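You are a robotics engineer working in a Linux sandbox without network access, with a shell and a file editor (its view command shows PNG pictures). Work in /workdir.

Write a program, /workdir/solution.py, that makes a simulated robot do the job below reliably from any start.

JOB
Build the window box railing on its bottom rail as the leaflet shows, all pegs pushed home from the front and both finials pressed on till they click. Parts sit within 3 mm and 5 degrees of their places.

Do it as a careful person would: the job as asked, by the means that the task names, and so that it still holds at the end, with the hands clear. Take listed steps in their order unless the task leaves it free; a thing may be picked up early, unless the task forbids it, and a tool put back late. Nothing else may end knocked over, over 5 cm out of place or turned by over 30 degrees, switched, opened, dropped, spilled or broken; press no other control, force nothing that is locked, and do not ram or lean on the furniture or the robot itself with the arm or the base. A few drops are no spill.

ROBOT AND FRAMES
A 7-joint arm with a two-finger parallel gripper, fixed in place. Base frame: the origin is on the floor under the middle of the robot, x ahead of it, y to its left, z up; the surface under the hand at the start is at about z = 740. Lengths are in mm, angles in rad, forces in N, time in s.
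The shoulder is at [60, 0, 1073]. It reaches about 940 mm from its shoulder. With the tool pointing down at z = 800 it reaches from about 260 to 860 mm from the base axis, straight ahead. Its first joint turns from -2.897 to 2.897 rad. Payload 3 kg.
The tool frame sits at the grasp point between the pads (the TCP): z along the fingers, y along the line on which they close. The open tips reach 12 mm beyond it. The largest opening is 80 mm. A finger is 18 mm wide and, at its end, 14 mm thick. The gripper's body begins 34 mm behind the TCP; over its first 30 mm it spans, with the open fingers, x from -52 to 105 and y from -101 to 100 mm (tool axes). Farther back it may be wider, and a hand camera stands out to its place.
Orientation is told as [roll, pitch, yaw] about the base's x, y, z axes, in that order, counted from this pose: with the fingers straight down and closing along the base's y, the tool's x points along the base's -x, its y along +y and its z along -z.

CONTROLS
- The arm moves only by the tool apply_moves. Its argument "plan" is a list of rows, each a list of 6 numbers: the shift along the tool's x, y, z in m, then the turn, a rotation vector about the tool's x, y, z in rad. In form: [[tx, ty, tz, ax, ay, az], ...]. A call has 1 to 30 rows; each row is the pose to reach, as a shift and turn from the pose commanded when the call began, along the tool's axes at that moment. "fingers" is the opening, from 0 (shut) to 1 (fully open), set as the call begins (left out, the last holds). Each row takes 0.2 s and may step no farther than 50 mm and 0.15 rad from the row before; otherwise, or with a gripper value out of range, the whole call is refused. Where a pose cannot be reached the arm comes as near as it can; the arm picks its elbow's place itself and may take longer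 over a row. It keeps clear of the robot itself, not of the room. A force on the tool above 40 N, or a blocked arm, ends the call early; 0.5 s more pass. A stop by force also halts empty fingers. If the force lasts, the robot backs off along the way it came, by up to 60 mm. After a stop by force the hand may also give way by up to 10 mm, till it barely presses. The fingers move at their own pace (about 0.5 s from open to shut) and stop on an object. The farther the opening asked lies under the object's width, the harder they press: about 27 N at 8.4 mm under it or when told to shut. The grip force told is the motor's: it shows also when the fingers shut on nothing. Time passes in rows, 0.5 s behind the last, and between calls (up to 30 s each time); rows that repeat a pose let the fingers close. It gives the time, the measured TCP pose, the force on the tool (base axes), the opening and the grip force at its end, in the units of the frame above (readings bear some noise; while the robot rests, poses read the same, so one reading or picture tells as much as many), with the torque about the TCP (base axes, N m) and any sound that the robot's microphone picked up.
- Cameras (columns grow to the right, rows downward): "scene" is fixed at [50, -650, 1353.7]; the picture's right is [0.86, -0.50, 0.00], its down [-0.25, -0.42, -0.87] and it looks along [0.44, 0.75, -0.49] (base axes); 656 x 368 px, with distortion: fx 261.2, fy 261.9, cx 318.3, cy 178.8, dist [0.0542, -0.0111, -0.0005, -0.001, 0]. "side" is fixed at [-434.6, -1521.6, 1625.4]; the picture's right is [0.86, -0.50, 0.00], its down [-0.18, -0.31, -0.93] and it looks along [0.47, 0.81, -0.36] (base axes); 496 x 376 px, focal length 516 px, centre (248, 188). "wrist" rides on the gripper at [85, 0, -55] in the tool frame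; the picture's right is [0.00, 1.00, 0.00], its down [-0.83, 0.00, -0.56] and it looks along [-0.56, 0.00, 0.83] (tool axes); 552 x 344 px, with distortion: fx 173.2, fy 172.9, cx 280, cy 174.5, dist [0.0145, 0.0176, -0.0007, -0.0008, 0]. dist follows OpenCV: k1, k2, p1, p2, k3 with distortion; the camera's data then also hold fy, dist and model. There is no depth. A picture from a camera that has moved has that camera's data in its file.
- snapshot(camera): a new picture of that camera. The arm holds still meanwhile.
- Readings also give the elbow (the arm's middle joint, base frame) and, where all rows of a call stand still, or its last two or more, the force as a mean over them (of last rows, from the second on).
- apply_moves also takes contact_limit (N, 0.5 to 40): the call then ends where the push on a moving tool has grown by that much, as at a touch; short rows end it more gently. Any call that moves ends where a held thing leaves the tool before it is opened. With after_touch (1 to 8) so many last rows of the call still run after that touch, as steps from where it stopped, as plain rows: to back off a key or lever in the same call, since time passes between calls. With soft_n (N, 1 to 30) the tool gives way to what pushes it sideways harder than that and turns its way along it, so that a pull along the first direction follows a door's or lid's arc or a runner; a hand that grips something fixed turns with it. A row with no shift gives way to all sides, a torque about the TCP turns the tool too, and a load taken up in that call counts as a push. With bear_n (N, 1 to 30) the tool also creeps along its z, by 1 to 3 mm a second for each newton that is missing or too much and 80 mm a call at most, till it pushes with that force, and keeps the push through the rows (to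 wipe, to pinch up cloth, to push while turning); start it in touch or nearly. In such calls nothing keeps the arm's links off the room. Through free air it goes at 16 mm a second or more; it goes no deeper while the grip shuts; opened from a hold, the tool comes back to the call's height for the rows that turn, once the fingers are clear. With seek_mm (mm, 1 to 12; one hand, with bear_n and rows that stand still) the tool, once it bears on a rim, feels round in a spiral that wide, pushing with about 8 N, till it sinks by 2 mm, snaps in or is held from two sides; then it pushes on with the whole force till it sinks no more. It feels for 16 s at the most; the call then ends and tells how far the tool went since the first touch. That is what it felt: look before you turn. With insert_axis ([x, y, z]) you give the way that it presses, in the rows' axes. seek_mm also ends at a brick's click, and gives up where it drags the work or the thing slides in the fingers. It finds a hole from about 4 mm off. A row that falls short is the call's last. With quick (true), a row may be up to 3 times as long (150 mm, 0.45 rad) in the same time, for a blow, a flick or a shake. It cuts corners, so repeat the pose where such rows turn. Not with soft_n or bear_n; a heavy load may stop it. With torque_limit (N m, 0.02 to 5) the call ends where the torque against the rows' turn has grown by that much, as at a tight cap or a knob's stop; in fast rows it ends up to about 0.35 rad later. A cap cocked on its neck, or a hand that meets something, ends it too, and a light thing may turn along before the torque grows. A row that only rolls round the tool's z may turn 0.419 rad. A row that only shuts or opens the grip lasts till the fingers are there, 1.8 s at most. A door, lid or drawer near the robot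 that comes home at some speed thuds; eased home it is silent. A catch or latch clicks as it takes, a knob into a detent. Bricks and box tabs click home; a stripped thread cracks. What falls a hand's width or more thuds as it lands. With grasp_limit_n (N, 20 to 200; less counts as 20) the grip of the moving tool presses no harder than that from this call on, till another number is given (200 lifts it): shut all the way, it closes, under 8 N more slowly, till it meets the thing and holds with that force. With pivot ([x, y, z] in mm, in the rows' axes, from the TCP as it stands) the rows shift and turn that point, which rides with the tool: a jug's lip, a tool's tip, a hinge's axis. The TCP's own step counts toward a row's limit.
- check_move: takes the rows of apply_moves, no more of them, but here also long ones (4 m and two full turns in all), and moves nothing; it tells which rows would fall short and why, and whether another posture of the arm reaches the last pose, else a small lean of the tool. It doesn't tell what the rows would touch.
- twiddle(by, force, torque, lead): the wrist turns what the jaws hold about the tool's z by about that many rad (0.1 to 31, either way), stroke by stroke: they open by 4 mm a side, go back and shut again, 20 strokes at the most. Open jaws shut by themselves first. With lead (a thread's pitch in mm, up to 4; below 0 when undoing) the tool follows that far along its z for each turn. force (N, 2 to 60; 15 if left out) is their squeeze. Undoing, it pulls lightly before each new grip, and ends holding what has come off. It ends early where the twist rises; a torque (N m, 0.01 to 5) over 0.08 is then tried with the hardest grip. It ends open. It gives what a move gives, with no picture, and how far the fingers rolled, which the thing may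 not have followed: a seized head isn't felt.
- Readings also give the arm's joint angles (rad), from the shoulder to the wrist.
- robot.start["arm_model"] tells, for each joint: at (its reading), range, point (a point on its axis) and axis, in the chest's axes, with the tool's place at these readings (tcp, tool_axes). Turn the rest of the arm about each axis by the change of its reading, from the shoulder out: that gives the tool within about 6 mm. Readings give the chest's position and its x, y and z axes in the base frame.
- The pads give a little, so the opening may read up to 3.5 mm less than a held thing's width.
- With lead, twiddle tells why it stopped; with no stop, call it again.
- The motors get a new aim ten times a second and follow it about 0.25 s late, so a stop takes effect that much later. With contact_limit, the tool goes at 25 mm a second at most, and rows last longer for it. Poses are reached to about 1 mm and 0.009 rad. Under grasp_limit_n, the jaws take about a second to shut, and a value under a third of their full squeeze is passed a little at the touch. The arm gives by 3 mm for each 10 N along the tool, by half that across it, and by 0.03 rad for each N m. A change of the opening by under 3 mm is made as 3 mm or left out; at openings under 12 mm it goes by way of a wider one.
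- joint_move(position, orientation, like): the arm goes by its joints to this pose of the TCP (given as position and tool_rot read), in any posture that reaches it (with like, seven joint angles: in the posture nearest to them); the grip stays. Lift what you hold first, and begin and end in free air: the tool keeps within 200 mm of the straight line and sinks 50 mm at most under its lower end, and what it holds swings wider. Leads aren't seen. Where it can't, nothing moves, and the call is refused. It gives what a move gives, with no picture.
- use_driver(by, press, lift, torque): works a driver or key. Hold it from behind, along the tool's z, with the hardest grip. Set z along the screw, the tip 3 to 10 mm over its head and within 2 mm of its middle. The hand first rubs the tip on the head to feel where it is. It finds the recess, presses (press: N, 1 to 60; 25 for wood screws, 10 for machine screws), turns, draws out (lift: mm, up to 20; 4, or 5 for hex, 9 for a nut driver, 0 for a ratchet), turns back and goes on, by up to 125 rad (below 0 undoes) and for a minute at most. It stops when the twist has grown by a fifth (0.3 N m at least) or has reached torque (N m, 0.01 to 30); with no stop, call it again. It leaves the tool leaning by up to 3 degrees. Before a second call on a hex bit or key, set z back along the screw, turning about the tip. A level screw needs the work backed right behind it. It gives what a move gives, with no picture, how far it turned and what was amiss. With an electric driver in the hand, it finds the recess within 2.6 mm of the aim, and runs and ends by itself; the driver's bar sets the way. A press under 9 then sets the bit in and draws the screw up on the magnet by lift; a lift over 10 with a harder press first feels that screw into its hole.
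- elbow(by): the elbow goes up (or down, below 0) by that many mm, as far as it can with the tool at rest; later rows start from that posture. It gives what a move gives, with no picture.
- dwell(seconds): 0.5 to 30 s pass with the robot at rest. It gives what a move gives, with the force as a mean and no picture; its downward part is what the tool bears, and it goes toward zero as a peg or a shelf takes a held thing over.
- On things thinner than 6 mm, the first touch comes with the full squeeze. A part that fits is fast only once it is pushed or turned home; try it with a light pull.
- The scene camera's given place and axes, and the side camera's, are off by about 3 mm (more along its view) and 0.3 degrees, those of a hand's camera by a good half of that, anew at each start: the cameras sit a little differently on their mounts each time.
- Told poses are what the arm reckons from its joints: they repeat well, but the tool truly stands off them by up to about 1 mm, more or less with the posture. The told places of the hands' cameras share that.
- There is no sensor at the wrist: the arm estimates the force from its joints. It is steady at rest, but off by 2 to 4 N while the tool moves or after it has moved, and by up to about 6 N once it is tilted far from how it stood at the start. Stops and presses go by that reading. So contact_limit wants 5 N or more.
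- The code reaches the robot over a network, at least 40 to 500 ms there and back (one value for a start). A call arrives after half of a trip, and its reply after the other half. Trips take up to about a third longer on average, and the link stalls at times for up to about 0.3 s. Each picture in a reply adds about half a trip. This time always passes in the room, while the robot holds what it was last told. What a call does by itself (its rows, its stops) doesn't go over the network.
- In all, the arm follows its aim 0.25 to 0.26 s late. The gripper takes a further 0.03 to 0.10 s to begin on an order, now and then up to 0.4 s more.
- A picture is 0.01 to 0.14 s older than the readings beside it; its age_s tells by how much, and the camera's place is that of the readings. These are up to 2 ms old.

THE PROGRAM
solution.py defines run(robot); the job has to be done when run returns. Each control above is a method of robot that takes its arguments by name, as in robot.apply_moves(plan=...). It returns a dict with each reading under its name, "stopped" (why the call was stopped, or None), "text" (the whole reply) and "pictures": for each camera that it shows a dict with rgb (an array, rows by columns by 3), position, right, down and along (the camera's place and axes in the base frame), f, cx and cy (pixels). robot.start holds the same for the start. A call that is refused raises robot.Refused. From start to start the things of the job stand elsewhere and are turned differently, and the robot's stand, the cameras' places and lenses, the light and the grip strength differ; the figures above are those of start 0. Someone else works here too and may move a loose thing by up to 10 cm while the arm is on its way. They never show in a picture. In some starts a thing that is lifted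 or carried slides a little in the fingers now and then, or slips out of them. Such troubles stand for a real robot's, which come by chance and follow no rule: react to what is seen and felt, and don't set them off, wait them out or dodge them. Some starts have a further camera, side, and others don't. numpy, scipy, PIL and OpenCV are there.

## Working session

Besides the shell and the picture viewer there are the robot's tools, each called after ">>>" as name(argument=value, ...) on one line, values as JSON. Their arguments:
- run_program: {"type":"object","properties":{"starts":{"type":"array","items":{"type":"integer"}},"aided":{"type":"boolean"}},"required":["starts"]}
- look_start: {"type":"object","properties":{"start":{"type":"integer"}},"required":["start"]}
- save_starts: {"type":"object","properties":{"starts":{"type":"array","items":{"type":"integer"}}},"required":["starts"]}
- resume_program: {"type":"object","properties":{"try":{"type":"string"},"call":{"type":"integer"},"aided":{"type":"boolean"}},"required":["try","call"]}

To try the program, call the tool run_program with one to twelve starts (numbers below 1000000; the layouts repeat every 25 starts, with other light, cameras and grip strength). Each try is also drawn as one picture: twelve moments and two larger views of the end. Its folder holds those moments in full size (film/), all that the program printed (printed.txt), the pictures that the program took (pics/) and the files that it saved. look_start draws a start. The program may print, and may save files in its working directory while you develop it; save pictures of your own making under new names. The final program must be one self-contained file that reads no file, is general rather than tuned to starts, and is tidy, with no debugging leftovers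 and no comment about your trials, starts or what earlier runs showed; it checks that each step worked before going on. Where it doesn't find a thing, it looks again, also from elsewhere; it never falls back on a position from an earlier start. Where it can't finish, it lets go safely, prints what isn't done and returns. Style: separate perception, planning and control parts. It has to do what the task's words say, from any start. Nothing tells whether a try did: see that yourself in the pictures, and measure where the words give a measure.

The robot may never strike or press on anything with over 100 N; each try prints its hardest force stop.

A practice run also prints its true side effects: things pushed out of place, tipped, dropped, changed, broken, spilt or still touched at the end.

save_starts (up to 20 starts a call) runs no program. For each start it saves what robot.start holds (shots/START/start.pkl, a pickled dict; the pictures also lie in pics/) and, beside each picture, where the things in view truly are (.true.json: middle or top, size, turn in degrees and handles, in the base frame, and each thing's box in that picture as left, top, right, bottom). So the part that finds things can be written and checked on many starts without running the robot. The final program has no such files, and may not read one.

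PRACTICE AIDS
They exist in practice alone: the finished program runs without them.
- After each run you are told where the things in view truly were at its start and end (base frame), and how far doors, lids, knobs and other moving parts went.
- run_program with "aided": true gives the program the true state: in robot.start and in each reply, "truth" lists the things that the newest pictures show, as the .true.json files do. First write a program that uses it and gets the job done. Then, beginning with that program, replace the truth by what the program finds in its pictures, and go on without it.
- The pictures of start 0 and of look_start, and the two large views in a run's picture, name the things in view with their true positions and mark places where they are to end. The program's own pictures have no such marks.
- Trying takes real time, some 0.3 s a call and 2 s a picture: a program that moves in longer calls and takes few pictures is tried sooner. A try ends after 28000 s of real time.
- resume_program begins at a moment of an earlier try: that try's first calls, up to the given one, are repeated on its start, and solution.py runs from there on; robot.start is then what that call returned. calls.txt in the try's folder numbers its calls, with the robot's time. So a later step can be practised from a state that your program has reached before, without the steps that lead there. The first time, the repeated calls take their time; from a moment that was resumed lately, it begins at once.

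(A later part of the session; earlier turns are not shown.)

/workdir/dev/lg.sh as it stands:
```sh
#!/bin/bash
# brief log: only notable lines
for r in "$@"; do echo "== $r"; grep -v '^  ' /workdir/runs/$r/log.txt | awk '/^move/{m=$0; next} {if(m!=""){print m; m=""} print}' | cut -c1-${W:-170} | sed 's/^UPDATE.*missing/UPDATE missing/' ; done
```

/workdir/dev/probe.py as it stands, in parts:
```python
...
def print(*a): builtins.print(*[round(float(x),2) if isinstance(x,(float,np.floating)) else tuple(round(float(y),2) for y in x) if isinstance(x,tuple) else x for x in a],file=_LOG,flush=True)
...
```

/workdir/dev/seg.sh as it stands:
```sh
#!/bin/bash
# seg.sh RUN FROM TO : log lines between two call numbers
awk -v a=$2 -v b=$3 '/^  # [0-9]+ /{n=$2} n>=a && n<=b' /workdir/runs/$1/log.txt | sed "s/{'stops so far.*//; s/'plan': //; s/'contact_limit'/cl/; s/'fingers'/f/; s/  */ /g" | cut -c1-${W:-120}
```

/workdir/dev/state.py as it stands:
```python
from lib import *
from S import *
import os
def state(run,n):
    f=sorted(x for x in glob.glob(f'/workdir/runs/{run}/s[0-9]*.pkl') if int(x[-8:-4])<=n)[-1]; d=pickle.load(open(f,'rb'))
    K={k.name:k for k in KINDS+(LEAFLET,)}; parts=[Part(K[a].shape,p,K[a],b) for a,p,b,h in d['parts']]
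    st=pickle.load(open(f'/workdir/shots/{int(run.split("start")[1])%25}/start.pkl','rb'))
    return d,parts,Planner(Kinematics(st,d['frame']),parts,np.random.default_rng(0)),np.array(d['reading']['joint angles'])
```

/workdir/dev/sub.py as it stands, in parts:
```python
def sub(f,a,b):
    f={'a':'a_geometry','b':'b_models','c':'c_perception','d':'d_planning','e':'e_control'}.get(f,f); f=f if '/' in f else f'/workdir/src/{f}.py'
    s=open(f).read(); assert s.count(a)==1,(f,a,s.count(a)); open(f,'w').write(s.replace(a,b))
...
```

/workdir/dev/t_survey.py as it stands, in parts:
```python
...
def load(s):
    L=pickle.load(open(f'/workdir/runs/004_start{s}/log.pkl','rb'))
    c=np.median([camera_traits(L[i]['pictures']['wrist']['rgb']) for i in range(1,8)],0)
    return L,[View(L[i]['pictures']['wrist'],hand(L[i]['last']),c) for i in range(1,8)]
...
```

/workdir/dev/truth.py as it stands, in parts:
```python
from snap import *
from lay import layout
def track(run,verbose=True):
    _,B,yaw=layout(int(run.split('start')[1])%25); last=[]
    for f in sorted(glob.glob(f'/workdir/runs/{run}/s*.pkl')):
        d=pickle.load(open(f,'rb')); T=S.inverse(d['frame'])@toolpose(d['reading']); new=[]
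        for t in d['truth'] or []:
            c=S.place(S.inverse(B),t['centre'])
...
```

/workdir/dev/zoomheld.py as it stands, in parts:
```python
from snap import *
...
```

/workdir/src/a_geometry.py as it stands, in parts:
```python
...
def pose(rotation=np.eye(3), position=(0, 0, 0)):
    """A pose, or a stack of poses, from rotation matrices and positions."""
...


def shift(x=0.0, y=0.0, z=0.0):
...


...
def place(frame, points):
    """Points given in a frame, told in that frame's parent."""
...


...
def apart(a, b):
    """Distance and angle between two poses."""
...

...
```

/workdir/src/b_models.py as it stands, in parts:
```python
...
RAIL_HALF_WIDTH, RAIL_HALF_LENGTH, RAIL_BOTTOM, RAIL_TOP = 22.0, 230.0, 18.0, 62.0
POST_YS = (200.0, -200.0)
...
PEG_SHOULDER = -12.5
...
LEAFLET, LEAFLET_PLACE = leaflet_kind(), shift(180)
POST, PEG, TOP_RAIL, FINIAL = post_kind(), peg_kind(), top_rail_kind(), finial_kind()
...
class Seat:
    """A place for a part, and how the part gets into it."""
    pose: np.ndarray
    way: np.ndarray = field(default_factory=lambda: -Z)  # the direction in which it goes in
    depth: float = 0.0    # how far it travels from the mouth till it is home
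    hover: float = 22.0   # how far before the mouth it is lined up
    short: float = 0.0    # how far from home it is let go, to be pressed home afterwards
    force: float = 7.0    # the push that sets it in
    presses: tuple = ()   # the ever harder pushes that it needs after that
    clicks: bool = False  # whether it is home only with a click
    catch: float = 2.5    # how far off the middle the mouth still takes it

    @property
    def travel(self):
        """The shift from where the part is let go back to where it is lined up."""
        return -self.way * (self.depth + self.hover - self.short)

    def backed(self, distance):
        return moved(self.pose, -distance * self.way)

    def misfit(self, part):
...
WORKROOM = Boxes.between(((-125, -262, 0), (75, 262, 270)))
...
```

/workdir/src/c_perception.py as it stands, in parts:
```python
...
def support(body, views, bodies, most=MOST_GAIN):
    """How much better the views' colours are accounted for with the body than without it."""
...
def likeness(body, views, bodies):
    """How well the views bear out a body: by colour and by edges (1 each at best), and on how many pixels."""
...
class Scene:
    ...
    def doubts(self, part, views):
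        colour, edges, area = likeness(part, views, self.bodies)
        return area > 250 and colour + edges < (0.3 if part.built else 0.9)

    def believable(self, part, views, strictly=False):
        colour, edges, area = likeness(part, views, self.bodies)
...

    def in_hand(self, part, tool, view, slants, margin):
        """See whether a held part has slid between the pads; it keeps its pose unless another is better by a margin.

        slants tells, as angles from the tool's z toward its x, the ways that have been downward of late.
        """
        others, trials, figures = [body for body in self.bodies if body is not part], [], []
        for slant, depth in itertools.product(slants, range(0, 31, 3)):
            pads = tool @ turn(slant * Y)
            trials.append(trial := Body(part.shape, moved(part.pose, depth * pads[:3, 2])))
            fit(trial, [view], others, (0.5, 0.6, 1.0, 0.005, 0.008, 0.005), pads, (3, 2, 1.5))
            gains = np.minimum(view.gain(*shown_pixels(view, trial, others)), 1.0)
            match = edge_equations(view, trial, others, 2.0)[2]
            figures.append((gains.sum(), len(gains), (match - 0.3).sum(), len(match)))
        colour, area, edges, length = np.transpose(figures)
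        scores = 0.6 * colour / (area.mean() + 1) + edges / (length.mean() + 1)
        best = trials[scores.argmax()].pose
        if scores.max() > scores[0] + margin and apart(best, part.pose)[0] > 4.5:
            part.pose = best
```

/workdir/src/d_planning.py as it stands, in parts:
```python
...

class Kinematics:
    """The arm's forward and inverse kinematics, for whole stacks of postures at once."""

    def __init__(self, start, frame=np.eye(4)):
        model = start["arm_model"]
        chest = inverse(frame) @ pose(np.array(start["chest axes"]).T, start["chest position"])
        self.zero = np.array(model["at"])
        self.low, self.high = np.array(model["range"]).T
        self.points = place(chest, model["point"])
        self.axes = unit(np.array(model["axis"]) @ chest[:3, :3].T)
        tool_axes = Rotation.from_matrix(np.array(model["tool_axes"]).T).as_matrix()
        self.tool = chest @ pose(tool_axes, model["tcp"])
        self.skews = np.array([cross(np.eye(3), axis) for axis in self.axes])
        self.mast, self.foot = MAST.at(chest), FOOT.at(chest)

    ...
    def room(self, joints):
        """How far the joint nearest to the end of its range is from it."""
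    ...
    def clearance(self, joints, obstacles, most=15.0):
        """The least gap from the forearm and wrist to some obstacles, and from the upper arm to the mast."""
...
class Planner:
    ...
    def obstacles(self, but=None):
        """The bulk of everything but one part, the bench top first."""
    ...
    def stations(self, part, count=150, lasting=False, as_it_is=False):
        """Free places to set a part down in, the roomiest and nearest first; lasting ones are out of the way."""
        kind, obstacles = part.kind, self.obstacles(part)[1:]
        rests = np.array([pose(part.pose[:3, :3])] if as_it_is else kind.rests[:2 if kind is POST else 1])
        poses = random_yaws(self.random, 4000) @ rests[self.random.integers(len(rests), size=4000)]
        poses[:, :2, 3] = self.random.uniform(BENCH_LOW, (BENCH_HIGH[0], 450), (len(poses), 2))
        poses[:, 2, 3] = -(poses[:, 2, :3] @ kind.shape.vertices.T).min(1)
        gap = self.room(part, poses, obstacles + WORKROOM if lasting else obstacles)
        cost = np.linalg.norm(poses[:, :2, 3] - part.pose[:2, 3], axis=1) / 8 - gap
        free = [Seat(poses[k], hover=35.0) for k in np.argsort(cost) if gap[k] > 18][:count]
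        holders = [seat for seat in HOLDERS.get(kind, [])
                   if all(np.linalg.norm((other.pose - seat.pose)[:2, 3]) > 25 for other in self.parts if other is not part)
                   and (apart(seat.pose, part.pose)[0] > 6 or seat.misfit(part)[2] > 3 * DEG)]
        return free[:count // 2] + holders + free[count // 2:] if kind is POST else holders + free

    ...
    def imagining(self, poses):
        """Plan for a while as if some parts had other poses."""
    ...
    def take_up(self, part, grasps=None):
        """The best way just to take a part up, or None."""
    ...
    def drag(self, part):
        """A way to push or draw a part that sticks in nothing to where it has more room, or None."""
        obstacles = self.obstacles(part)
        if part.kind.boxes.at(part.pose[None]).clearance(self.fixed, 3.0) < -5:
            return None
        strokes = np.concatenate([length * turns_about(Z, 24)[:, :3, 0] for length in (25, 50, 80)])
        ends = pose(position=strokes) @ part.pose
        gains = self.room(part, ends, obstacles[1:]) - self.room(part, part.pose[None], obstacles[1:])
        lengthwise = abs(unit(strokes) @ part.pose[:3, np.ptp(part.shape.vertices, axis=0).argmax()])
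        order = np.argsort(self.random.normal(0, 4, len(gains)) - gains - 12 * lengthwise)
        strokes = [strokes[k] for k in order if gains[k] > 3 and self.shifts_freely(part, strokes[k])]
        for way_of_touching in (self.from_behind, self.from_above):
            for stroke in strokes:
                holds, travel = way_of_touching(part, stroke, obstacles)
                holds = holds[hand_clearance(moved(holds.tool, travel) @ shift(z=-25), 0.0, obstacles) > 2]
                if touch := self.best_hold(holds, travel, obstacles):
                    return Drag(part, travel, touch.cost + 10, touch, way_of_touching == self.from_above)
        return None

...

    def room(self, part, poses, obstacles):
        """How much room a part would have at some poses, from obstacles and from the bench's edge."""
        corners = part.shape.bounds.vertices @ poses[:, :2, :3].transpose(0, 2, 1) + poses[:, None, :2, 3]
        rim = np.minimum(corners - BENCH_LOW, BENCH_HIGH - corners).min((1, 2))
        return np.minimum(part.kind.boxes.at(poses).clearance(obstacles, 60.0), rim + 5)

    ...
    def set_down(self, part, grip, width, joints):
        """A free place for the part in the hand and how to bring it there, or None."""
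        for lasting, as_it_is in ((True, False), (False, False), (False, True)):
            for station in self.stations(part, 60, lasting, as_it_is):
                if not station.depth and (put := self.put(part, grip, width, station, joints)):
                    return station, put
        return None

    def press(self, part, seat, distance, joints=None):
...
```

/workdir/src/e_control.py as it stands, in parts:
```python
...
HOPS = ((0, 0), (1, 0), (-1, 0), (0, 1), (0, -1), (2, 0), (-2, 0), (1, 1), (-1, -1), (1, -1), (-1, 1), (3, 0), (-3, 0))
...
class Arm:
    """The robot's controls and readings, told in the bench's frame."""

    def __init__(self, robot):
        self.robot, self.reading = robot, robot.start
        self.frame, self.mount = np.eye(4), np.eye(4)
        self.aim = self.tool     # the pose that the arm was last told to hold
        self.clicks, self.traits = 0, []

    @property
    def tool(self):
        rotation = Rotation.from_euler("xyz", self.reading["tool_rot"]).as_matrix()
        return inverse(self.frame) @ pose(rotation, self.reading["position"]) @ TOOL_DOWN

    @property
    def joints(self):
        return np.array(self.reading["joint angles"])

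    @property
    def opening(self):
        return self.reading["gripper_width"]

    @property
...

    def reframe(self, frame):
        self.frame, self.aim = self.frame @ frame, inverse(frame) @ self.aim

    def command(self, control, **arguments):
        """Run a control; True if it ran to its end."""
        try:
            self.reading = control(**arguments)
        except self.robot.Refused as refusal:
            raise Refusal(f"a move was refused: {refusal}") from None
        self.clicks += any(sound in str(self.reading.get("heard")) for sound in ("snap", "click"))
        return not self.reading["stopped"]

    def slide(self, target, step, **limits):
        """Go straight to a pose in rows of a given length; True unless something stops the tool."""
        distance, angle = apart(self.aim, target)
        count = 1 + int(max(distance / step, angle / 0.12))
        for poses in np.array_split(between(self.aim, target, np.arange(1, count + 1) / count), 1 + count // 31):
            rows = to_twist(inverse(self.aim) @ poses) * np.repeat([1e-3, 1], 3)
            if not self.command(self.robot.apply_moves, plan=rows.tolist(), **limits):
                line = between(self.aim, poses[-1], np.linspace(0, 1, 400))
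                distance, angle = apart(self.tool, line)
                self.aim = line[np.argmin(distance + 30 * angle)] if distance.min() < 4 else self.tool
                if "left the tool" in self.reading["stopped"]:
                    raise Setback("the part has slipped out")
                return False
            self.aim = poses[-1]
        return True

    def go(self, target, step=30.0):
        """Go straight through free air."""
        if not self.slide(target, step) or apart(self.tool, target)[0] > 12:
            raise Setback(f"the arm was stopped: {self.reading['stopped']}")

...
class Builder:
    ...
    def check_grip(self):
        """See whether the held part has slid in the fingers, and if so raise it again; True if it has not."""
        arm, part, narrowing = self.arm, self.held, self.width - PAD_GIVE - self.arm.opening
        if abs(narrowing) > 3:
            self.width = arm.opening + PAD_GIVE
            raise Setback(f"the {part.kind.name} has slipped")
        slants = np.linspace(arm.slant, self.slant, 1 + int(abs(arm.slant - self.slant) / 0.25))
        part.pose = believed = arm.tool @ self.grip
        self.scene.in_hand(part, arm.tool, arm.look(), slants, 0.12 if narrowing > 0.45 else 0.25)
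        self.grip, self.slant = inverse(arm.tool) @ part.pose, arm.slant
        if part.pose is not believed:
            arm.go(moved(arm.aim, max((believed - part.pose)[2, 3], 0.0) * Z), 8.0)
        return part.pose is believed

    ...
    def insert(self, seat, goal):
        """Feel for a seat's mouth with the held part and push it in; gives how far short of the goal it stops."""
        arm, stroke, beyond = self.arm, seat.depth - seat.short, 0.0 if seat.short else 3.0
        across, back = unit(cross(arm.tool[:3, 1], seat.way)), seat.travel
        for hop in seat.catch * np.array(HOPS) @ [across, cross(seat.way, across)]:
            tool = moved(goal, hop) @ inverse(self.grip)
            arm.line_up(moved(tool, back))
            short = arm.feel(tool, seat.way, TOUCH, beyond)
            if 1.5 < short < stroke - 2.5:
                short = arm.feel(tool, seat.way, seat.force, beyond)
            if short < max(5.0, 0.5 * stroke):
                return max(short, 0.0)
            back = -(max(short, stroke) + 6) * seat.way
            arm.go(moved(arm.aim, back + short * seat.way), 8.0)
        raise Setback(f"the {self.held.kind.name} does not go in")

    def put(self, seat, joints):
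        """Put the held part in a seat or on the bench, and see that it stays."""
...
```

```bash
cd /workdir/dev; W=130 ./seg.sh 018_start102 136 170 | cut -c1-110; python zoomheld.py 018_start102:145 018_start102:150 2>&1 | tail -1;  python truth.py 018_start102 | grep peg | head -20
```

```text
 # 136 apply 236.6 {2} [-120.7 -115.1 286. ] F [-1. 0. 2.] w 80.1 
 # 137 snap
 # 138 joint 238.5 {} [-105.2 -61.2 282. ] F [-1. -1. 2.] w 80.1 0.02 
 # 139 joint 240.5 {} [-76.6 0.1 269.5] F [-0. -0. 1.] w 80.1 0.04 
 # 140 apply 241.4 {1} [-76.7 0.2 269.6] F [-0. -0. 1.] w 80.1 
 # 141 snap
UPDATE [('hear', [31, 300, 84]), ('fir ', [-30, 301, 83]), ('fir ', [-90, 300, 84]), ('hear', [-150, 300, 84])
move Transfer peg [40, -219, 8] None 0.63 t 241.4
 # 142 apply 251.8 {1, f: 0.56} [-76.7 0.2 269.5] F [-0. -0. 1.] w 45.1 
 # 143 joint 253.5 {} [ 66.7 -202.3 217.7] F [-0. -1. -0.] w 45.1 0.02 
 # 144 apply 255.7 {7} [ 66.8 -202.3 67.4] F [-1. 1. 1.] w 45.1 
 # 145 snap
 confirm peg True [ 0.3 -0.3 0.4 0.1 0. 0. ] 1.00 0.83 571
 # 146 apply 257.5 {3} [ 62.1 -203.5 43.1] F [1. 1. 3.] w 45.1 
 # 147 apply 260.1 {9, cl: 8.0} [ 56.2 -204.1 16.6] F [0. 2. 3.] w 45.1 
 # 148 apply 261.4 {1, f: 0.0} [ 56.4 -204.2 16.8] F [0. 2. 2.] w 14.6 
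 # 149 apply 263.4 {6} [ 56.6 -204.3 56.5] F [-1. 0. 1.] w 14.6 
 # 150 snap
GRIP SHIFT [-3. 0. 14.7 0. 0. -0. ] 1.00 0.45 884
 # 151 apply 265.1 {2} [ 56.7 -204.1 71.9] F [1. 0. 0.] w 14.6 
 # 152 apply 266.6 {2} [ 55.6 -204. 127.9] F [-2. 1. -0.] w 14.6 
 # 153 joint 268.3 {} [ 113.4 -309.5 149.3] F [-2. 1. 2.] w 14.6 0.0 
 # 154 apply 270.1 {5} [ 176.7 -309.8 86.3] F [-1. 0. 3.] w 14.6 
 # 155 apply 272.1 {6, cl: 12.0} [ 198.2 -310. 65.3] F [-1. -1. 1.] w 14.6 
 # 156 apply 274.2 {21, cl: 8.0} [ 198.8 -310.9 55.7] F [-1. -1. 2.] w 14.6 stopped in row 7: 
 # 157 apply 275.8 {17, cl: 8.0} [ 198.6 -310.7 53.8] F [-1. 0. 2.] w 14.6 stopped in row 4: 
 # 158 apply 277.4 {17, cl: 8.0} [ 198.5 -310.3 52.2] F [-0. 0. 1.] w 14.6 stopped in row 4: 
 # 159 apply 281.1 {16, cl: 8.0} [ 198.8 -310. 18.6] F [-1. 0. 4.] w 14.6 stopped in row 15: 
 # 160 apply 282.2 {1, f: 0.37} [ 198.2 -309. 21. ] F [-1. 2. 6.] w 29.1 
 # 161 apply 284.1 {6} [ 200. -328.3 64.3] F [-2. 0. -0.] w 29.4 
 # 162 snap
 confirm peg True [ 2.2 0.8 1.3 -0.1 2.8 -1.5] 0.62 0.45 1031
move Transfer post [-86, -172, 17] [0, -200, 130] 3.66 t 284.1
 # 163 apply 288.6 {1, f: 0.56} [ 200. -328.2 64.3] F [-3. 0. 0.] w 44.5 
 # 164 apply 290.5 {4} [ 198.8 -327.3 183.9] F [-1. 1. 3.] w 44.5 
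 # 165 joint 292.4 {} [ 176.6 -357.6 253.2] F [1. 0. 2.] w 44.5 0.01 
 # 166 joint 294.4 {} [ 68.1 -188.2 234.4] F [-2. -2. 0.] w 44.5 0.02 
 # 167 apply 297.2 {10} [ -84.9 -187.9 81.4] F [-2. -0. 2.] w 44.5 
 # 168 snap
 confirm post True [ 0.4 -0.6 0.8 0. 0. -0.3] 0.98 0.81 11614
 # 169 apply 298.8 {2} [ -85.8 -187.1 58. ] F [-2. 2. 2.] w 44.5 
 # 170 apply 301.4 {9, cl: 8.0} [ -85.4 -186.9 30.9] F [-1. 1. 0.] w 44.5 
AttributeError: 'NoneType' object has no attribute 'pose'
0071 tool [-154.  310.  295.] [('peg', [40, -218, 7], 45)]
0150 tool [  57. -204.   57.] [('peg', [36, -206, 28], 61)]
0162 tool [ 200. -328.   64.] [('peg', [174, -290, 7], 11)]
0200 tool [ -86. -392.   67.] [('peg', [-62, -389, 60], 2)]
0207 tool [-81. 196.  52.] [('peg', [-59, 200, 45], 8)]
0212 tool [-68. 172.  93.] [('peg', [-33, 200, 44], 13)]
0224 tool [-102.  179.   91.] [('peg', [-10, 200, 44], 15)]
0237 tool [ -92. -355.   67.] [('peg', [-63, -353, 60], 2)]
0241 tool [ -87. -201.   53.] [('peg', [-58, -199, 46], 2)]
0246 tool [ -76. -209.   99.] [('peg', [-30, -200, 44], 4)]
0256 tool [-103. -215.   93.] [('peg', [-10, -199, 44], 15)]
0443 tool [ -81. -318.   64.] [('peg', [-55, -318, 60], 22)]
0449 tool [-84. 200. 202.] [('peg', [-59, 200, 199], 3)]
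0455 tool [-56. 191. 252.] [('peg', [-32, 200, 199], 14)]
0465 tool [-99. 199. 253.] [('peg', [-9, 200, 199], 15)]
0511 tool [ 196. -300.   58.] [('peg', [173, -290, 47], 11)]
0518 tool [ 189. -311.   65.] [('peg', [161, -286, 7], 30)]
0540 tool [ 182. -293.   56.] [('peg', [160, -283, 47], 27)]
0553 tool [-154.  310.  295.] [('peg', [175, -258, 7], 141)]
0595 tool [ 186. -282.   58.] [('peg', [173, -258, 47], 142)]
```

```bash
cd /workdir/dev; W=150 ./lg.sh 018_start102 | sed 's/^UPDATE.*/UPDATE/' | head -70
```

```text
== 018_start102
bench 0.67 [-2.544 -0.675  1.712  0.003 -0.     0.004]
UPDATE
move Drag peg [51, -200, 8] [-6, -24, 0] 10.05 t 109.0
UPDATE
move Transfer peg [40, -219, 7] None 0.35 t 180.1
CONFIRM peg False [0. 0. 0. 0. 0. 0.] 0.00 0.00 0
SETBACK the peg is not where it was # 105
UPDATE
move Transfer peg [40, -219, 8] None 0.63 t 241.4
GRIP SHIFT [-3.   0.  14.7  0.   0.  -0. ] 1.00 0.45 884
move Transfer fir board [-30, 301, 83] [0, 102, 118] 0.84 t 658.2
INSERTED 0.0 calls 10
move NoneType
SETBACK no peg can be brought in # 465
UPDATE
move Transfer peg [177, -291, 7] None 0.78 t 848.2
CONFIRM peg False [0. 0. 0. 0. 0. 0.] -0.14 0.20 778
CONFIRM peg True [ 4.   0.6  6.9 -0.4  1.6 -1.5] 1.00 0.91 842
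move Transfer peg [160, -286, 6] None 1.15 t 907.2
SETBACK the part has slipped out # 544
UPDATE
move Transfer finial [-230, -264, 24] [0, -200, 240] 0.36 t 1091.8
CONFIRM finial False [0. 0. 0. 0. 0. 0.] -2.18 0.00 1645
SETBACK the finial is not where it was # 643
UPDATE
move Transfer finial [-171, -310, 24] [0, -200, 240] 0.25 t 1149.1
inspected [('hea', -2.2, 0.8, 3.3), ('hea', -2.2, 0.5, 3.2), ('hea', -2.0, 0.4, 3.8), ('hea', -1.7, 1.0, 2.7), ('fir', -2.1, 0.5, 0.7), ('fir', -2.1, 
The railing is built.
END 1394 cpu 204 t 1213.8
```

```bash
cd /workdir/dev; grep -n '^move' ../runs/018_start102/log.txt | sed -n '18,40p' | cut -c1-110; ls ../runs/018_start102/s0{49,50,51,52,53,54}*.jpg | tr '\n' ' '; python snap.py 018_start102 507 518 536 540 2>&1 | tail -1; sed -n '/^def pinches/,/^def presses_on_head/p' ../src/b_models.py
```

```text
599:move Transfer peg [177, -291, 7] None 0.78 t 848.2
633:move Transfer peg [160, -286, 6] None 1.15 t 907.2
693:move Transfer peg [174, -259, 8] [-10, -200, 200] 4.17 t 991.0
735:move Transfer finial [-147, -358, 24] [0, 200, 240] 0.32 t 1056.9
761:move Transfer finial [-230, -264, 24] [0, -200, 240] 0.36 t 1091.8
807:move Transfer finial [-171, -310, 24] [0, -200, 240] 0.25 t 1149.1
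../runs/018_start102/s0491.jpg ../runs/018_start102/s0495.jpg ../runs/018_start102/s0499.jpg ../runs/018_start102/s0506.jpg ../runs/018_start102/s0511.jpg ../runs/018_start102/s0518.jpg ../runs/018_start102/s0525.jpg ../runs/018_start102/s0528.jpg ../runs/018_start102/s0535.jpg ../runs/018_start102/s0540.jpg FileNotFoundError: [Errno 2] No such file or directory: '/workdir/runs/018_start102/s0507.pkl'
def pinches(boxes, *families, step=10):
    """Grasps from all sides of a part that leave the hand clear of it and the pads well on it.

    A family is the axis that the fingers close along, the part's width there, the points to
    aim at, and how far short of them the tool may stay.
    """
    rows = []
    for closing, width, centres, depths in families:
        level = pose(np.array([cross(closing, Z), closing, Z]).T)
        rows += [(shift(*centre) @ level @ spin @ shift(z=-depth), width, depth / 20 + np.linalg.norm(centre) / 300)
                 for centre in centres for depth in depths for spin in turns_about(Y, 360 // step)]
    grasps = Grasps(*map(np.array, zip(*rows)))
    pads = PAD_POINTS @ grasps.tool[:, :3, :3].transpose(0, 2, 1) + grasps.tool[:, None, :3, 3]
    cover = boxes.contain(pads).mean(1)
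    grasps.cost += 1 - cover
    return grasps[(cover > 0.13) & (hand_clearance(grasps.tool, grasps.width + 6, boxes) > 2.2)]


def rough_pinches(boxes, tools):
    """Grasps that meet a part at a slant or at its very end: good enough to get it out of a tight spot."""
    tools = tools.reshape(-1, 4, 4)
    points = np.mgrid[-10:11:5, -39:40:1.0, -8:13:5].reshape(3, -1).T
    inside = boxes.contain(points @ tools[:, :3, :3].transpose(0, 2, 1) + tools[:, None, :3, 3])
    grasps = Grasps(tools, 2 * (inside * abs(points[:, 1])).max(1) + 1, np.zeros(len(tools)))
    return grasps[inside.any(1) & (hand_clearance(tools, grasps.width + 6, boxes) > 1.5)]


def presses_from_above(*points):
    """The shut fingertips set flat on some points."""
    tools = np.array([shift(*point) @ spin @ TOOL_DOWN @ shift(z=-FINGER_TIP)
                      for point in points for spin in turns_about(Z, 8)])
    return Grasps(tools, np.zeros(len(tools)), np.zeros(len(tools)))


def touching(tools, point, way):
    """Tool poses shifted till the edge or corner of the shut fingertips that is foremost along a way is at a point."""
    corners = rectangle(9, 14, FINGER_TIP) @ tools[:, :3, :3].transpose(0, 2, 1)
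    ahead = (corners @ way)[..., None]
    foremost = ahead > ahead.max(1, keepdims=True) - 0.5
    return pose(tools[:, :3, :3], point - (corners * foremost).sum(1) / foremost.sum(1))


def presses_on_head():
```

```bash
cd /workdir/dev; cat > q.py <<'E'
import os; os.environ['OMP_NUM_THREADS']='1'
from state import *
for n in (465,506,535,590):
    d,parts,P,q=state('018_start102',n)
    for p in parts:
        if p.kind is PEG and not p.built and p.pose[2,3]<30:
            picks,lift=P.picks(p); t=P.take_up(p)
            print(n,p.pose[:3,3].round(),p.pose[:3,0].round(2),len(picks),lift,t and t.cost,'leaflet',[l.pose[:3,3].round() for l in parts if l.kind is LEAFLET], P.room(p,p.pose[None],P.obstacles(p)[1:]), place(d['frame'],p.pose[:3,3]).round())
    print([ (p.kind.name,p.pose[:3,3].round()) for p in parts if not p.built])
E
python q.py; python snap.py 018_start102 506 511; wc -l /tmp/stock_a.log
```

```text
465 [ 179. -293.    7.] [-0.94  0.31 -0.1 ] 0 [ 0.  0. 40.] None leaflet [array([199.,  -2.,   0.])] [60.] [638. 485. 749.]
[('finial', array([-230., -265.,   24.])), ('finial', array([-147., -359.,   24.])), ('peg', array([-10., 200., 199.])), ('leaflet', array([199.,  -2.,   0.])), ('peg', array([ 179., -293.,    7.]))]
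506 [ 177. -291.    7.] [-0.94  0.32 -0.1 ] 0 [ 0.  0. 40.] None leaflet [array([199.,  -3.,  -0.])] [60.] [635. 484. 749.]
[('finial', array([-230., -265.,   24.])), ('finial', array([-147., -358.,   24.])), ('peg', array([ 177., -291.,    7.])), ('leaflet', array([199.,  -3.,  -0.]))]
535 [ 160. -286.    6.] [-0.97  0.24 -0.11] 0 [ 0.  0. 40.] None leaflet [array([199.,  -3.,  -0.])] [58.63] [620. 476. 748.]
[('finial', array([-230., -265.,   24.])), ('finial', array([-147., -358.,   24.])), ('peg', array([ 160., -286.,    6.])), ('leaflet', array([199.,  -3.,  -0.]))]
590 [ 174. -259.    8.] [-0.48  0.87 -0.08] 15 [ 0.  0. 40.] 1.7722319512146758 leaflet [array([201.,  -3.,  -0.])] [18.93] [610. 505. 750.]
[('finial', array([-230., -264.,   24.])), ('finial', array([-147., -358.,   24.])), ('leaflet', array([201.,  -3.,  -0.])), ('peg', array([ 174., -259.,    8.]))]
34 /tmp/stock_a.log
```

View /workdir/v/a.png

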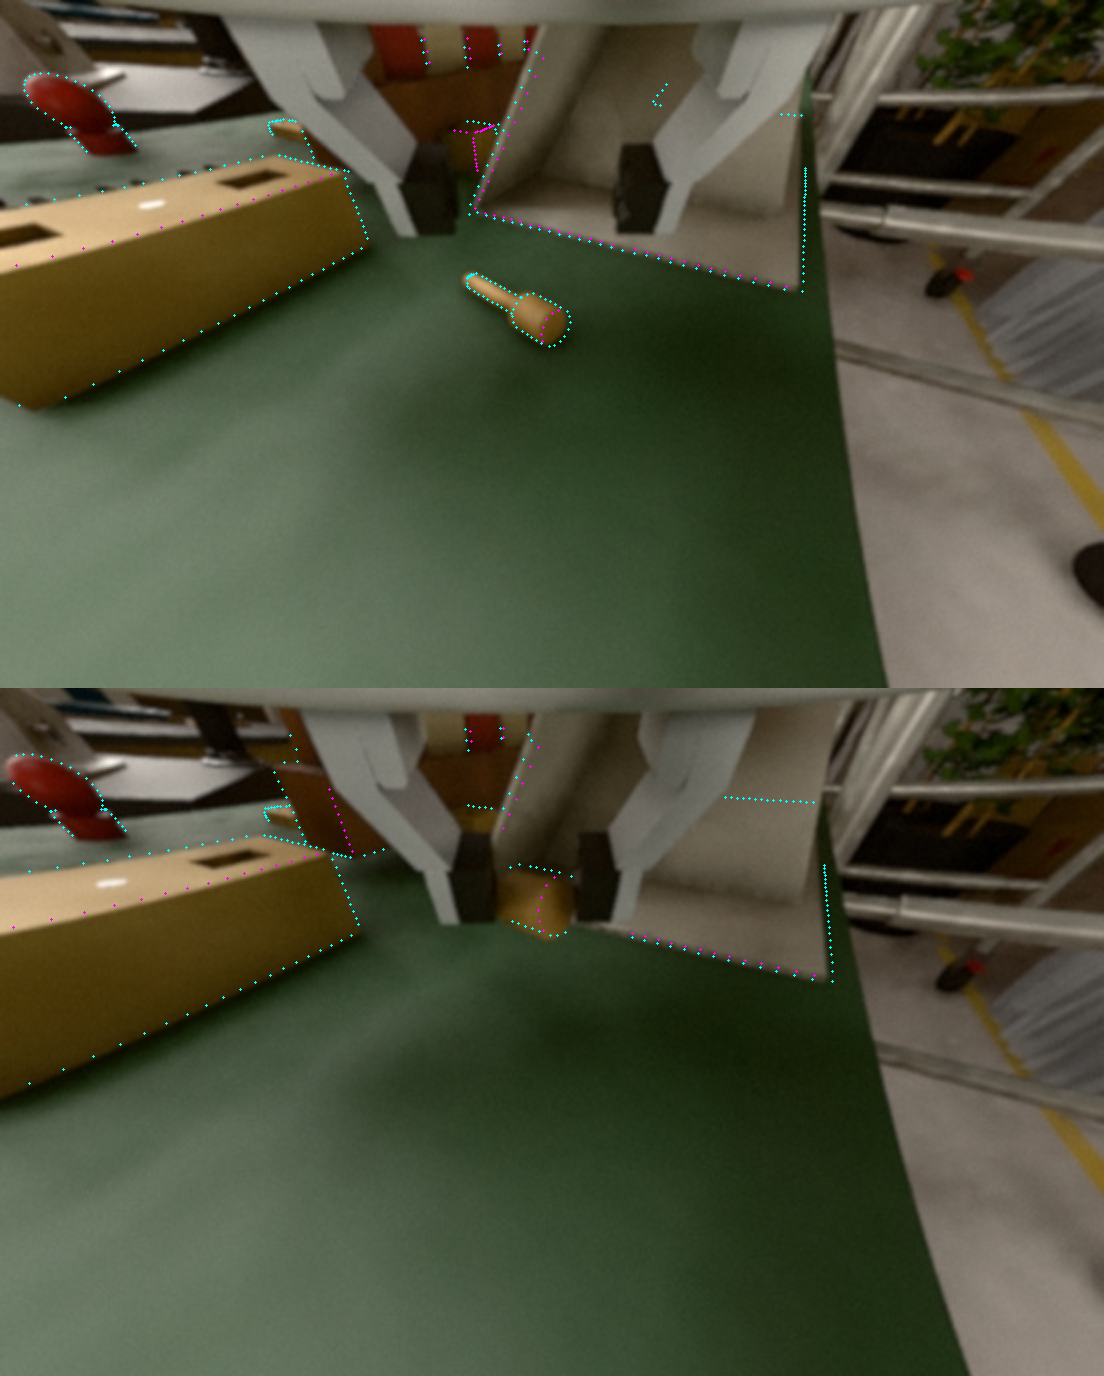

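```bash
cd /workdir/dev; W=200 ./seg.sh 018_start116 56 124 | grep -v 'snap$' | cut -c1-175 | sed 's/F \[[^]]*\]//' | awk 'NR<16 || NR>38'; python truth.py 018_start116 | head -8
```

```text
 # 56 joint 109.0 {} [ 39.9 227.1 266.9]  w 36.0 0.02 
 # 57 joint 111.4 {} [ 41.4 102.6 221. ]  w 36.0 0.02 
 # 58 joint 113.3 {} [100.9 -59.8 254.5]  w 36.0 0.0 
 # 59 joint 115.2 {} [ 99.6 -218.8 242.4]  w 36.0 0.01 
 # 60 apply 116.4 {2} [ 116.6 -219.1 225.1]  w 36.0 
 confirm post True [ 0.3 -0.1 -0.8 -0.4 0.1 0.3] 0.95 0.72 3253
 # 62 apply 118.0 {3} [ 116.6 -219.1 200. ]  w 36.0 
 # 63 apply 120.4 {9, cl: 8.0} [ 116.7 -219.2 173.9]  w 36.0 
 # 64 apply 121.4 {1, f: 0.0} [ 116.7 -219.2 174.1]  w 22.1 
 # 65 apply 123.2 {6} [ 116.8 -219.6 213.4]  w 8.8 
SETBACK the post has slipped # 65
 # 66 apply 124.1 {1, f: 0.0} [ 116.8 -219.4 213.7]  w 8.8 
 # 67 apply 126.5 {1} [ 99.9 -220.1 229. ]  w 8.8 
 # 68 joint 128.3 {} [ 84.4 -202.9 223.6]  w 8.8 0.02 
 # 69 joint 130.0 {} [ 98.6 -208. 209.3]  w 8.8 0.0 
 # 92 apply 163.0 {1, cl: 12.0} [ 0. 200. 258.3]  w 22.1 
 grip [ 0. 0. 0. -0. -0. -0.] 0.75 0.42 7143
 # 94 apply 164.4 {1} [ 0.1 200. 258.3]  w 22.1 
 # 95 apply 169.1 {20, cl: 8.0} [ 0.2 200.1 203.1]  w 22.1 
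 inserted 0.0 calls 2
 # 96 apply 170.5 {1, f: 0.46} [ 0.1 200.1 203.1]  w 37.0 
 # 97 apply 172.3 {6} [ 0.5 199.7 250.5]  w 37.0 
 confirm post True [-0.4 0.7 0. 0.2 -0.2 0.1] 0.90 0.79 3467
move Transfer post [107, -359, 17] [0, -200, 130] 3.26 t 172.3
 # 99 apply 181.2 {1, f: 0.45} [ 0.4 199.8 250.3]  w 37.0 
 # 100 apply 182.2 {1} [ -0.5 201. 273.4]  w 37.0 
 # 101 joint 184.5 {} [ 66.8 -90.6 275.2]  w 37.0 0.03 
 # 102 joint 186.0 {} [ 97.7 -422.8 221.7]  w 37.0 0.03 
 # 103 apply 188.8 {7} [ 98.6 -422.8 70.2]  w 37.0 
 confirm post True [-0. -0.3 -1.4 -0.1 -1.1 -1.6] 0.98 0.79 5678
 # 105 apply 190.6 {3} [ 99.2 -426. 46.4]  w 37.0 
 # 106 apply 191.6 {1} [ 99. -425.2 45.3]  w 37.0 
 # 107 apply 192.4 {9, cl: 8.0} [ 99.1 -425.2 45.5]  w 37.0 reach, approached as far as the arm can': 'row 1 (row 1: the arm is stretched; short by 4.0 mm and 0.
 # 108 apply 193.2 {1, f: 0.46} [ 99.1 -425.2 45.4]  w 37.0 
 # 109 apply 195.1 {6} [ 98.9 -417.6 95.1]  w 37.0 
SETBACK the arm was stopped: None # 109
 # 110 apply 197.0 {5} [ 97.4 -397.9 238.6]  w 37.0 
SETBACK the arm was stopped: None # 110
 # 111 joint 198.8 {} [ 72.2 -292.9 259.7]  w 37.0 0.03 
 # 112 joint 200.9 {} [-111.7 12.2 295.5]  w 37.0 0.08 
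 # 113 apply 201.8 {1} [-111.8 12.3 295.6]  w 37.0 
 # 114 apply 202.8 {1, f: 1.0} [-111.8 12.3 295.5]  w 79.8 
 # 116 joint 205.8 {} [ -78. -327.1 280.8]  w 79.8 0.02 
 # 117 apply 207.4 {1} [ -78.7 -328.4 280.9]  w 79.8 
 # 119 joint 209.8 {} [ 47.2 -423.2 253. ]  w 79.8 0.01 
 # 120 apply 210.7 {1} [ 47.1 -422.9 253.1]  w 79.8 
 # 122 joint 213.2 {} [ 53.1 -363.2 284.1]  w 79.8 0.0 
 # 123 joint 215.5 {} [ 44.7 -320.1 276.6]  w 79.8 0.01 
 # 124 apply 216.4 {1} [ 44.7 -320.1 276.6]  w 79.8 
0044 tool [ 23. 299. 203.] [('heart board', [30, 300, 126], 0)]
0047 tool [ 22. 370. 203.] [('heart board', [30, 370, 125], 0)]
0052 tool [-10. 369. 196.] [('heart board', [30, 370, 84], 0)]
0075 tool [  98. -209.  251.] [('railing post', [98, -206, 101], 0)]
0089 tool [  98. -206.  214.] [('railing post', [99, -204, 141], 0)]
0093 tool [  0. 200. 258.] [('railing post', [1, 201, 185], 0)]
0098 tool [  0. 200. 251.] [('railing post', [0, 201, 129], 0)]
0151 tool [ 116. -274.   62.] [('railing post', [107, -359, 57], 90)]
```

```bash
cd /workdir/dev; grep -h '^  # 10[2-9] ' ../runs/018_start116/log.txt | cut -c1-330; grep -h "approached as far" ../runs/01[278]_*/log.txt | wc -l;  grep -c "approached as far" ../runs/01[278]_*/log.txt | grep -v ':0'; grep -h "approached as far" ../runs/01[278]_*/log.txt | sed 's/.*row [0-9]*: //' | cut -c1-150 | head -20; wc -l /tmp/stock_a.log
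```

```text
  # 102 joint 186.0 {} [  97.7 -422.8  221.7] F [ 1. -3. -1.] w 37.0 0.03  
  # 103 apply 188.8 {'plan': 7} [  98.6 -422.8   70.2] F [-2. -2. -0.] w 37.0   
  # 104 snap
  # 105 apply 190.6 {'plan': 3} [  99.2 -426.    46.4] F [-1. -2. -0.] w 37.0   
  # 106 apply 191.6 {'plan': 1} [  99.  -425.2   45.3] F [-0. -2.  0.] w 37.0   
  # 107 apply 192.4 {'plan': 9, 'contact_limit': 8.0} [  99.1 -425.2   45.5] F [-0. -3.  0.] w 37.0    reach, approached as far as the arm can': 'row 1 (row 1: the arm is stretched; short by 4.0 mm and 0.0 rad)'} Q [0.546, 1.412, -0.131, 0.515, -0.023, 1.182, -1.716]
  # 108 apply 193.2 {'plan': 1, 'fingers': 0.46} [  99.1 -425.2   45.4] F [-0. -3.  0.] w 37.0   
  # 109 apply 195.1 {'plan': 6} [  98.9 -417.6   95.1] F [-0. -1. -2.] w 37.0   
1
../runs/018_start116/log.txt:1
the arm is stretched; short by 4.0 mm and 0.0 rad)'} Q [0.546, 1.412, -0.131, 0.515, -0.023, 1.182, -1.716]
35 /tmp/stock_a.log
```

```bash
cd /workdir/dev; cat > q.py <<'E'
import glob,pickle,collections,numpy as np
K=collections.Counter(); ex={}; q4=[]
for f in glob.glob('/workdir/runs/01[78]_*/s[0-9]*.pkl'):
    r=pickle.load(open(f,'rb'))['reading']; q4.append(r['joint angles'][3])
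    for k in r: K[k]+=1; ex[k]=str(r[k])[:100]
    if 'short' in r['text']: print(f,r['text'][-300:])
for k in K:
    if K[k]<len(q4): print(K[k],k,ex[k])
print(np.sort(q4)[:15], r['text'][:80]); print(pickle.load(open('/workdir/shots/0/start.pkl','rb'))['arm_model']['range'])
E
python q.py; sed -n '/^def peg_seats/,/^def board_seats/p' ../src/b_models.py; wc -l /tmp/stock_a.log; ps aux | grep t_stock | head -3 | cut -c1-220
```

```text
810 mean force [-0.19, -0.91, 1.2]
145 stops so far 1, the hardest at 41 N
[0.564 0.583 0.611 0.654 0.682 0.7   0.707 0.707 0.707 0.738 0.74  0.757
 0.759 0.761 0.792] time: 226.6
position: [435.9, 272.8, 1001.0]
tool_rot: [0.002, 0.506, 0.787]
for
[[-2.86234, 2.86234], [-1.72788, 1.72788], [-2.86234, 2.86234], [0.10472, 3.03687], [-2.86234, 2.86234], [-0.57596, 3.12414], [-3.64774, 2.07694]]
def peg_seats(height):
    return [Seat(shift(-RAIL_HALF_WIDTH - PEG_SHOULDER, y, height), X, 43, 6, 22, 14, (18, 30)) for y in POST_YS]


def board_seats(ys):
36 /tmp/stock_a.log
agent     7932  0.0  0.0   3528  2408 ?        S    Dec28   0:00 xargs -n 11 -P 2 python t_stock.py a
```

```bash
cd /workdir; cat dev/sub.py; cp -r src /tmp/src_018; cat > dev/q.py <<'E'
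from sub import *
sub('e','''        """Run a control; True if it ran to its end."""''','''        """Run a control; True if it ran to its end and no row fell short."""''')
sub('e','''        return not self.reading["stopped"]
''','''        return not self.reading["stopped"] and "short by" not in self.reading["text"]
''')
sub('e','''if "left the tool" in self.reading["stopped"]:''','''if "left the tool" in self.hindrance:''')
sub('e','''    def reframe(self, frame):
        self.frame, self.aim''','''    @property
    def hindrance(self):
        return self.reading["stopped"] or "it fell short"

    def reframe(self, frame):
        self.frame, self.aim''')
s=open('/workdir/src/e_control.py').read()
s=s.replace('''f"the arm was stopped: {self.reading['stopped']}"''','''f"the arm was stopped: {self.hindrance}"''')
open('/workdir/src/e_control.py','w').write(s)
sub('e','np.array(HOPS) @','np.array(HOPS[:seat.tries]) @')
sub('e','slants, 0.12 if narrowing > 0.45 else 0.25)','slants, suspect=narrowing > 0.45)')
sub('b','''    catch: float = 2.5    # how far off the middle the mouth still takes it
''','''    catch: float = 2.5    # how far off the middle the mouth still takes it
    tries: int = 13       # at how many spots the mouth is felt for
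''')
sub('b','''    return [Seat(shift(-RAIL_HALF_WIDTH - PEG_SHOULDER, y, height), X, 43, 6, 22, 14, (18, 30)) for y in POST_YS]''',
'''    return [Seat(shift(-RAIL_HALF_WIDTH - PEG_SHOULDER, y, height), X, depth=43, hover=6, short=22, force=14,
                 presses=(18, 30), tries=7) for y in POST_YS]''')
sub('c','''    def in_hand(self, part, tool, view, slants, margin):
        """See whether a held part has slid between the pads; it keeps its pose unless another is better by a margin.
''','''    def in_hand(self, part, tool, view, slants, suspect):
        """See whether a held part has slid between the pads; it takes less to think so if the grip is suspect.
''')
sub('c','''        best = trials[scores.argmax()].pose
        if scores.max() > scores[0] + margin and apart(best, part.pose)[0] > 4.5:''','''        best, (margin, least) = trials[scores.argmax()].pose, (0.12, 4.5) if suspect else (0.25, 9.5)
        if scores.max() > scores[0] + margin and apart(best, part.pose)[0] > least:''')
sub('d','''        self.low, self.high = np.array(model["range"]).T
''','''        self.low, self.high = np.array(model["range"]).T
        self.low[3] = STRETCHED
''')
sub('d','''class Kinematics:''','''STRETCHED = 0.52    # the elbow's angle at which the arm reaches no farther


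class Kinematics:''')
sub('d','''                if not station.depth and (put := self.put(part, grip, width, station, joints)):
                    return station, put''','''                if not station.depth and (put := self.put(part, grip, width, station, joints)):
                    with self.imagining({part: station.pose}):
                        if as_it_is or self.take_up(part):
                            return station, put''')
sub('d','''        """A free place for the part in the hand and how to bring it there, or None."""''','''        """A free place for the part in the hand, where it can be taken again, and how to bring it there; or None."""''')
sub('d','''        gap = self.room(part, poses, obstacles + WORKROOM if lasting else obstacles)''','''        gap = self.room(part, poses, obstacles + WORKROOM if lasting else obstacles, 60.0)''')
sub('d','''        gains = self.room(part, ends, obstacles[1:]) - self.room(part, part.pose[None], obstacles[1:])''','''        gains = self.room(part, ends, obstacles[1:], 130.0) - self.room(part, part.pose[None], obstacles[1:], 130.0)''')
sub('d','''    def room(self, part, poses, obstacles):''','''    def room(self, part, poses, obstacles, most):''')
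sub('d','''clearance(obstacles, 60.0), rim + 5)''','''clearance(obstacles, most), rim + 5)''')
E
PYTHONPATH=dev python dev/q.py; grep -n "\.room(" dev/*.py | grep -v "arm.room\|^dev/q.py" | head; sleep 200; wc -l /tmp/stock_a.log
```

```text
def sub(f,a,b):
    f={'a':'a_geometry','b':'b_models','c':'c_perception','d':'d_planning','e':'e_control'}.get(f,f); f=f if '/' in f else f'/workdir/src/{f}.py'
    s=open(f).read(); assert s.count(a)==1,(f,a,s.count(a)); open(f,'w').write(s.replace(a,b))
def cut(f,a,z,b):
    """replace from a up to (not including) z; z=None: to the end"""
    f={'a':'a_geometry','b':'b_models','c':'c_perception','d':'d_planning','e':'e_control'}.get(f,f); f=f if '/' in f else f'/workdir/src/{f}.py'
    s=open(f).read(); assert s.count(a)==1,(f,a,s.count(a)); i=s.index(a); j=len(s) if z is None else s.index(z,i+1); open(f,'w').write(s[:i]+b+s[j:])
dev/m_self.py:10:            if not ok[0] or K.room(q)<.1 or hand_clearance(T[None],80,P.obstacles(),40)[0]<39 or K.links(q).clearance(P.obstacles())[0]<14: continue
44 /tmp/stock_a.log
```

```bash
cd /workdir/dev; grep -v '\[\]' /tmp/stock_a.log; cat > t_stock2.py <<'E'
import glob,pickle,numpy as np,sys
R=[r for f in sorted(glob.glob(f'/tmp/stock_{sys.argv[1]}_*.pkl')) for r in pickle.load(open(f,'rb'))]
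fmt=lambda r:f'{r[0][:3]}/{r[0][9:]} {r[1]} d{r[3]:.0f} c{r[4]:.2f} e{r[5]:.2f} a{r[6]} s/a{r[7]/(r[6]+1):.1f} {np.round(r[8]).astype(int)}'
for k in sorted({r[2] for r in R}):
    T=[r for r in R if r[2]==k and r[3]<6 and r[1]=='in']; F=[r for r in R if r[2]==k and (r[3]>=6 or r[1]=='extra')]
    print('==',k,len(T),len(F),'true min colour/edges',np.round(np.percentile([r[4] for r in T],[0,5]),2),np.round(np.percentile([r[5] for r in T],[0,5]),2))
    F=[r for r in F if r[7]>max(300,r[6]*.7)]
    for r in sorted(F,key=lambda r:-r[5]-r[4]/3)[:5]: print('   F',fmt(r))
E
python t_stock2.py a
```

```text
010_start14 0.74 ['peg']
018_start106 0.82 ['post']
017_start39 0.76 ['peg']
018_start114 0.74 ['peg']
== finial 88 44 true min colour/edges [0.78 0.98] [0.72 0.75]
== fir board 132 44 true min colour/edges [0.47 0.59] [0.72 0.83]
   F 012/17 extra d263 c0.80 e0.68 a377 s/a1.5 [211 209  33]
   F 010/16 extra d295 c0.00 e0.81 a538 s/a1.2 [ 0 13 23]
   F 012/4 extra d244 c0.55 e0.45 a259 s/a1.2 [186 187  83]
   F 017/6 extra d348 c-0.70 e0.70 a1556 s/a0.8 [200  41  63]
   F 012/21 extra d277 c0.93 e0.10 a749 s/a1.5 [-410  460  110]
== heart board 176 44 true min colour/edges [0.57 0.74] [0.59 0.65]
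   F 017/42 extra d291 c-0.27 e0.58 a548 s/a0.8 [185  53  55]
== peg 173 88 true min colour/edges [0.62 0.9 ] [0.78 0.88]
   F 012/22 extra d759 c0.98 e0.66 a213 s/a1.8 [ 58 469  43]
   F 017/22 extra d760 c0.98 e0.61 a171 s/a1.8 [ 56 471  45]
   F 010/15 extra d704 c0.88 e0.62 a238 s/a1.6 [ 50 412  83]
   F 018/111 extra d757 c0.99 e0.57 a269 s/a2.1 [ 69 464  42]
   F 018/111 extra d754 c0.99 e0.56 a270 s/a2.1 [ 67 461  44]
== post 87 44 true min colour/edges [0.75 0.81] [0.59 0.76]
   F 018/106 extra d2 c0.09 e0.88 a19858 s/a1.7 [-233 -360   17]
   F 010/17 extra d631 c0.74 e0.51 a448 s/a1.0 [ 53 542 106]
   F 018/115 extra d732 c0.94 e0.42 a358 s/a1.2 [366 412  59]
   F 018/113 extra d743 c0.56 e0.54 a970 s/a0.8 [ 59 498  51]
   F 017/11 extra d672 c0.61 e0.47 a1100 s/a0.9 [ 51 511 105]
== top rail 44 44 true min colour/edges [0.8  0.89] [0.82 0.86]
   F 017/27 extra d745 c0.76 e0.43 a389 s/a1.0 [ 84 704  66]
   F 018/115 extra d811 c0.80 e0.40 a453 s/a0.8 [520 454  62]
```

```bash
cd /workdir; cat > dev/q.py <<'E'
from sub import *
sub('c','''        colour, edges, area = likeness(part, views, self.bodies)
        return (colour > 0.5 + 0.2 * strictly and edges > (0.6 if strictly or part.kind is PEG else 0.4)
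                and support(part, views, self.bodies) > max(300, area) and part.pose[1, 3] < 465)
''','''        """Whether the views show a part; a large one that glare has paled is told by its edges."""
        colour, edges, area = likeness(part, views, self.bodies)
        least_edges = 0.67 if part.kind is PEG else 0.6 if strictly else 0.4
        shown = (colour > 0.5 + 0.2 * strictly and edges > least_edges) or (area > 3000 and edges > 0.7)
        return shown and support(part, views, self.bodies) > max(300, area) and part.pose[1, 3] < 465
''')
E
PYTHONPATH=dev python dev/q.py; cd dev; python t_stock.py b 018_start106 & python t_plan.py 16 2 6 19 | cut -c1-150; wait; cat t_drag.py | head -30
```

```text
018_start106 0.82 []
== 16
  heart board 30,300,84 > 30,370,84 c2.2 tilt 39,39 3s 
  post 107,-359,17 > -233,-260,17 c3.0 tilt 10,9 5s 
  post -233,-260,17 > 0,-200,130 c1.8 tilt 39,50 10s 
  top rail -143,-4,27 > -164,0,27 c0.1 tilt 0,0 4s 
  peg -63,-281,21 > -10,-200,45 c1.6 tilt 22,20 11s 
  heart board 30,370,84 > -90,370,84 c2.9 tilt 40,40 5s  | total 82 route mean/max [0.59 3.55 2.8 ] [1.32 6.   6.  ]
== 2
  DRAG peg 51,-200,7 by -6,-24,0
  rough peg w31.0 tilt 5
  peg 45,-224,7 > 170,-313,7 c0.4 tilt 5,4 5s  | total 57 route mean/max [0.53 3.24 3.41] [0.95 6.   6.  ]
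== 6
  peg -63,-389,21 > -10,200,45 c2.1 tilt 24,33 9s 
  peg -63,-353,21 > -10,-200,45 c2.0 tilt 27,27 14s 
  top rail -155,0,27 > 0,0,200 c0.2 tilt 15,15 11s  | total 79 route mean/max [0.69 3.69 3.25] [1.78 9.   6.  ]
== 19
  finial -45,-203,25 > 153,-253,24 c0.3 tilt 11,9 2s 
  peg -63,-281,21 > -10,200,45 c2.2 tilt 14,31 8s  | total 58 route mean/max [0.75 3.59 3.29] [2.27 7.   8.  ]
from t_plan import *
for s in map(int,sys.argv[1:]):
    parts,P,q=setup(s)
    print(s,[(p.kind.name[:4],ii(p.pose[:3,3]),ii(10*p.pose[:3,0 if p.kind is PEG else 2])) for p in parts if p.kind in(PEG,POST,FINIAL,TOP_RAIL)],ii(P.arm.points[0]))
    for p in parts:
        if p.kind is PEG and p.pose[2,3]<12:
            print(' picks',len(P.picks(p)[0]),P.pick_cost(p),'rough',len(P.picks(p,PEG.rough)[0]),bool(P.take_up(p,PEG.rough)))
            ob=P.obstacles(p)
            print([ (len(h:=P.from_behind(p,25*d,ob)[0]), int(P.shifts_freely(p,25*d))) for d in turns_about(Z,12)[:,:3,0]])
```

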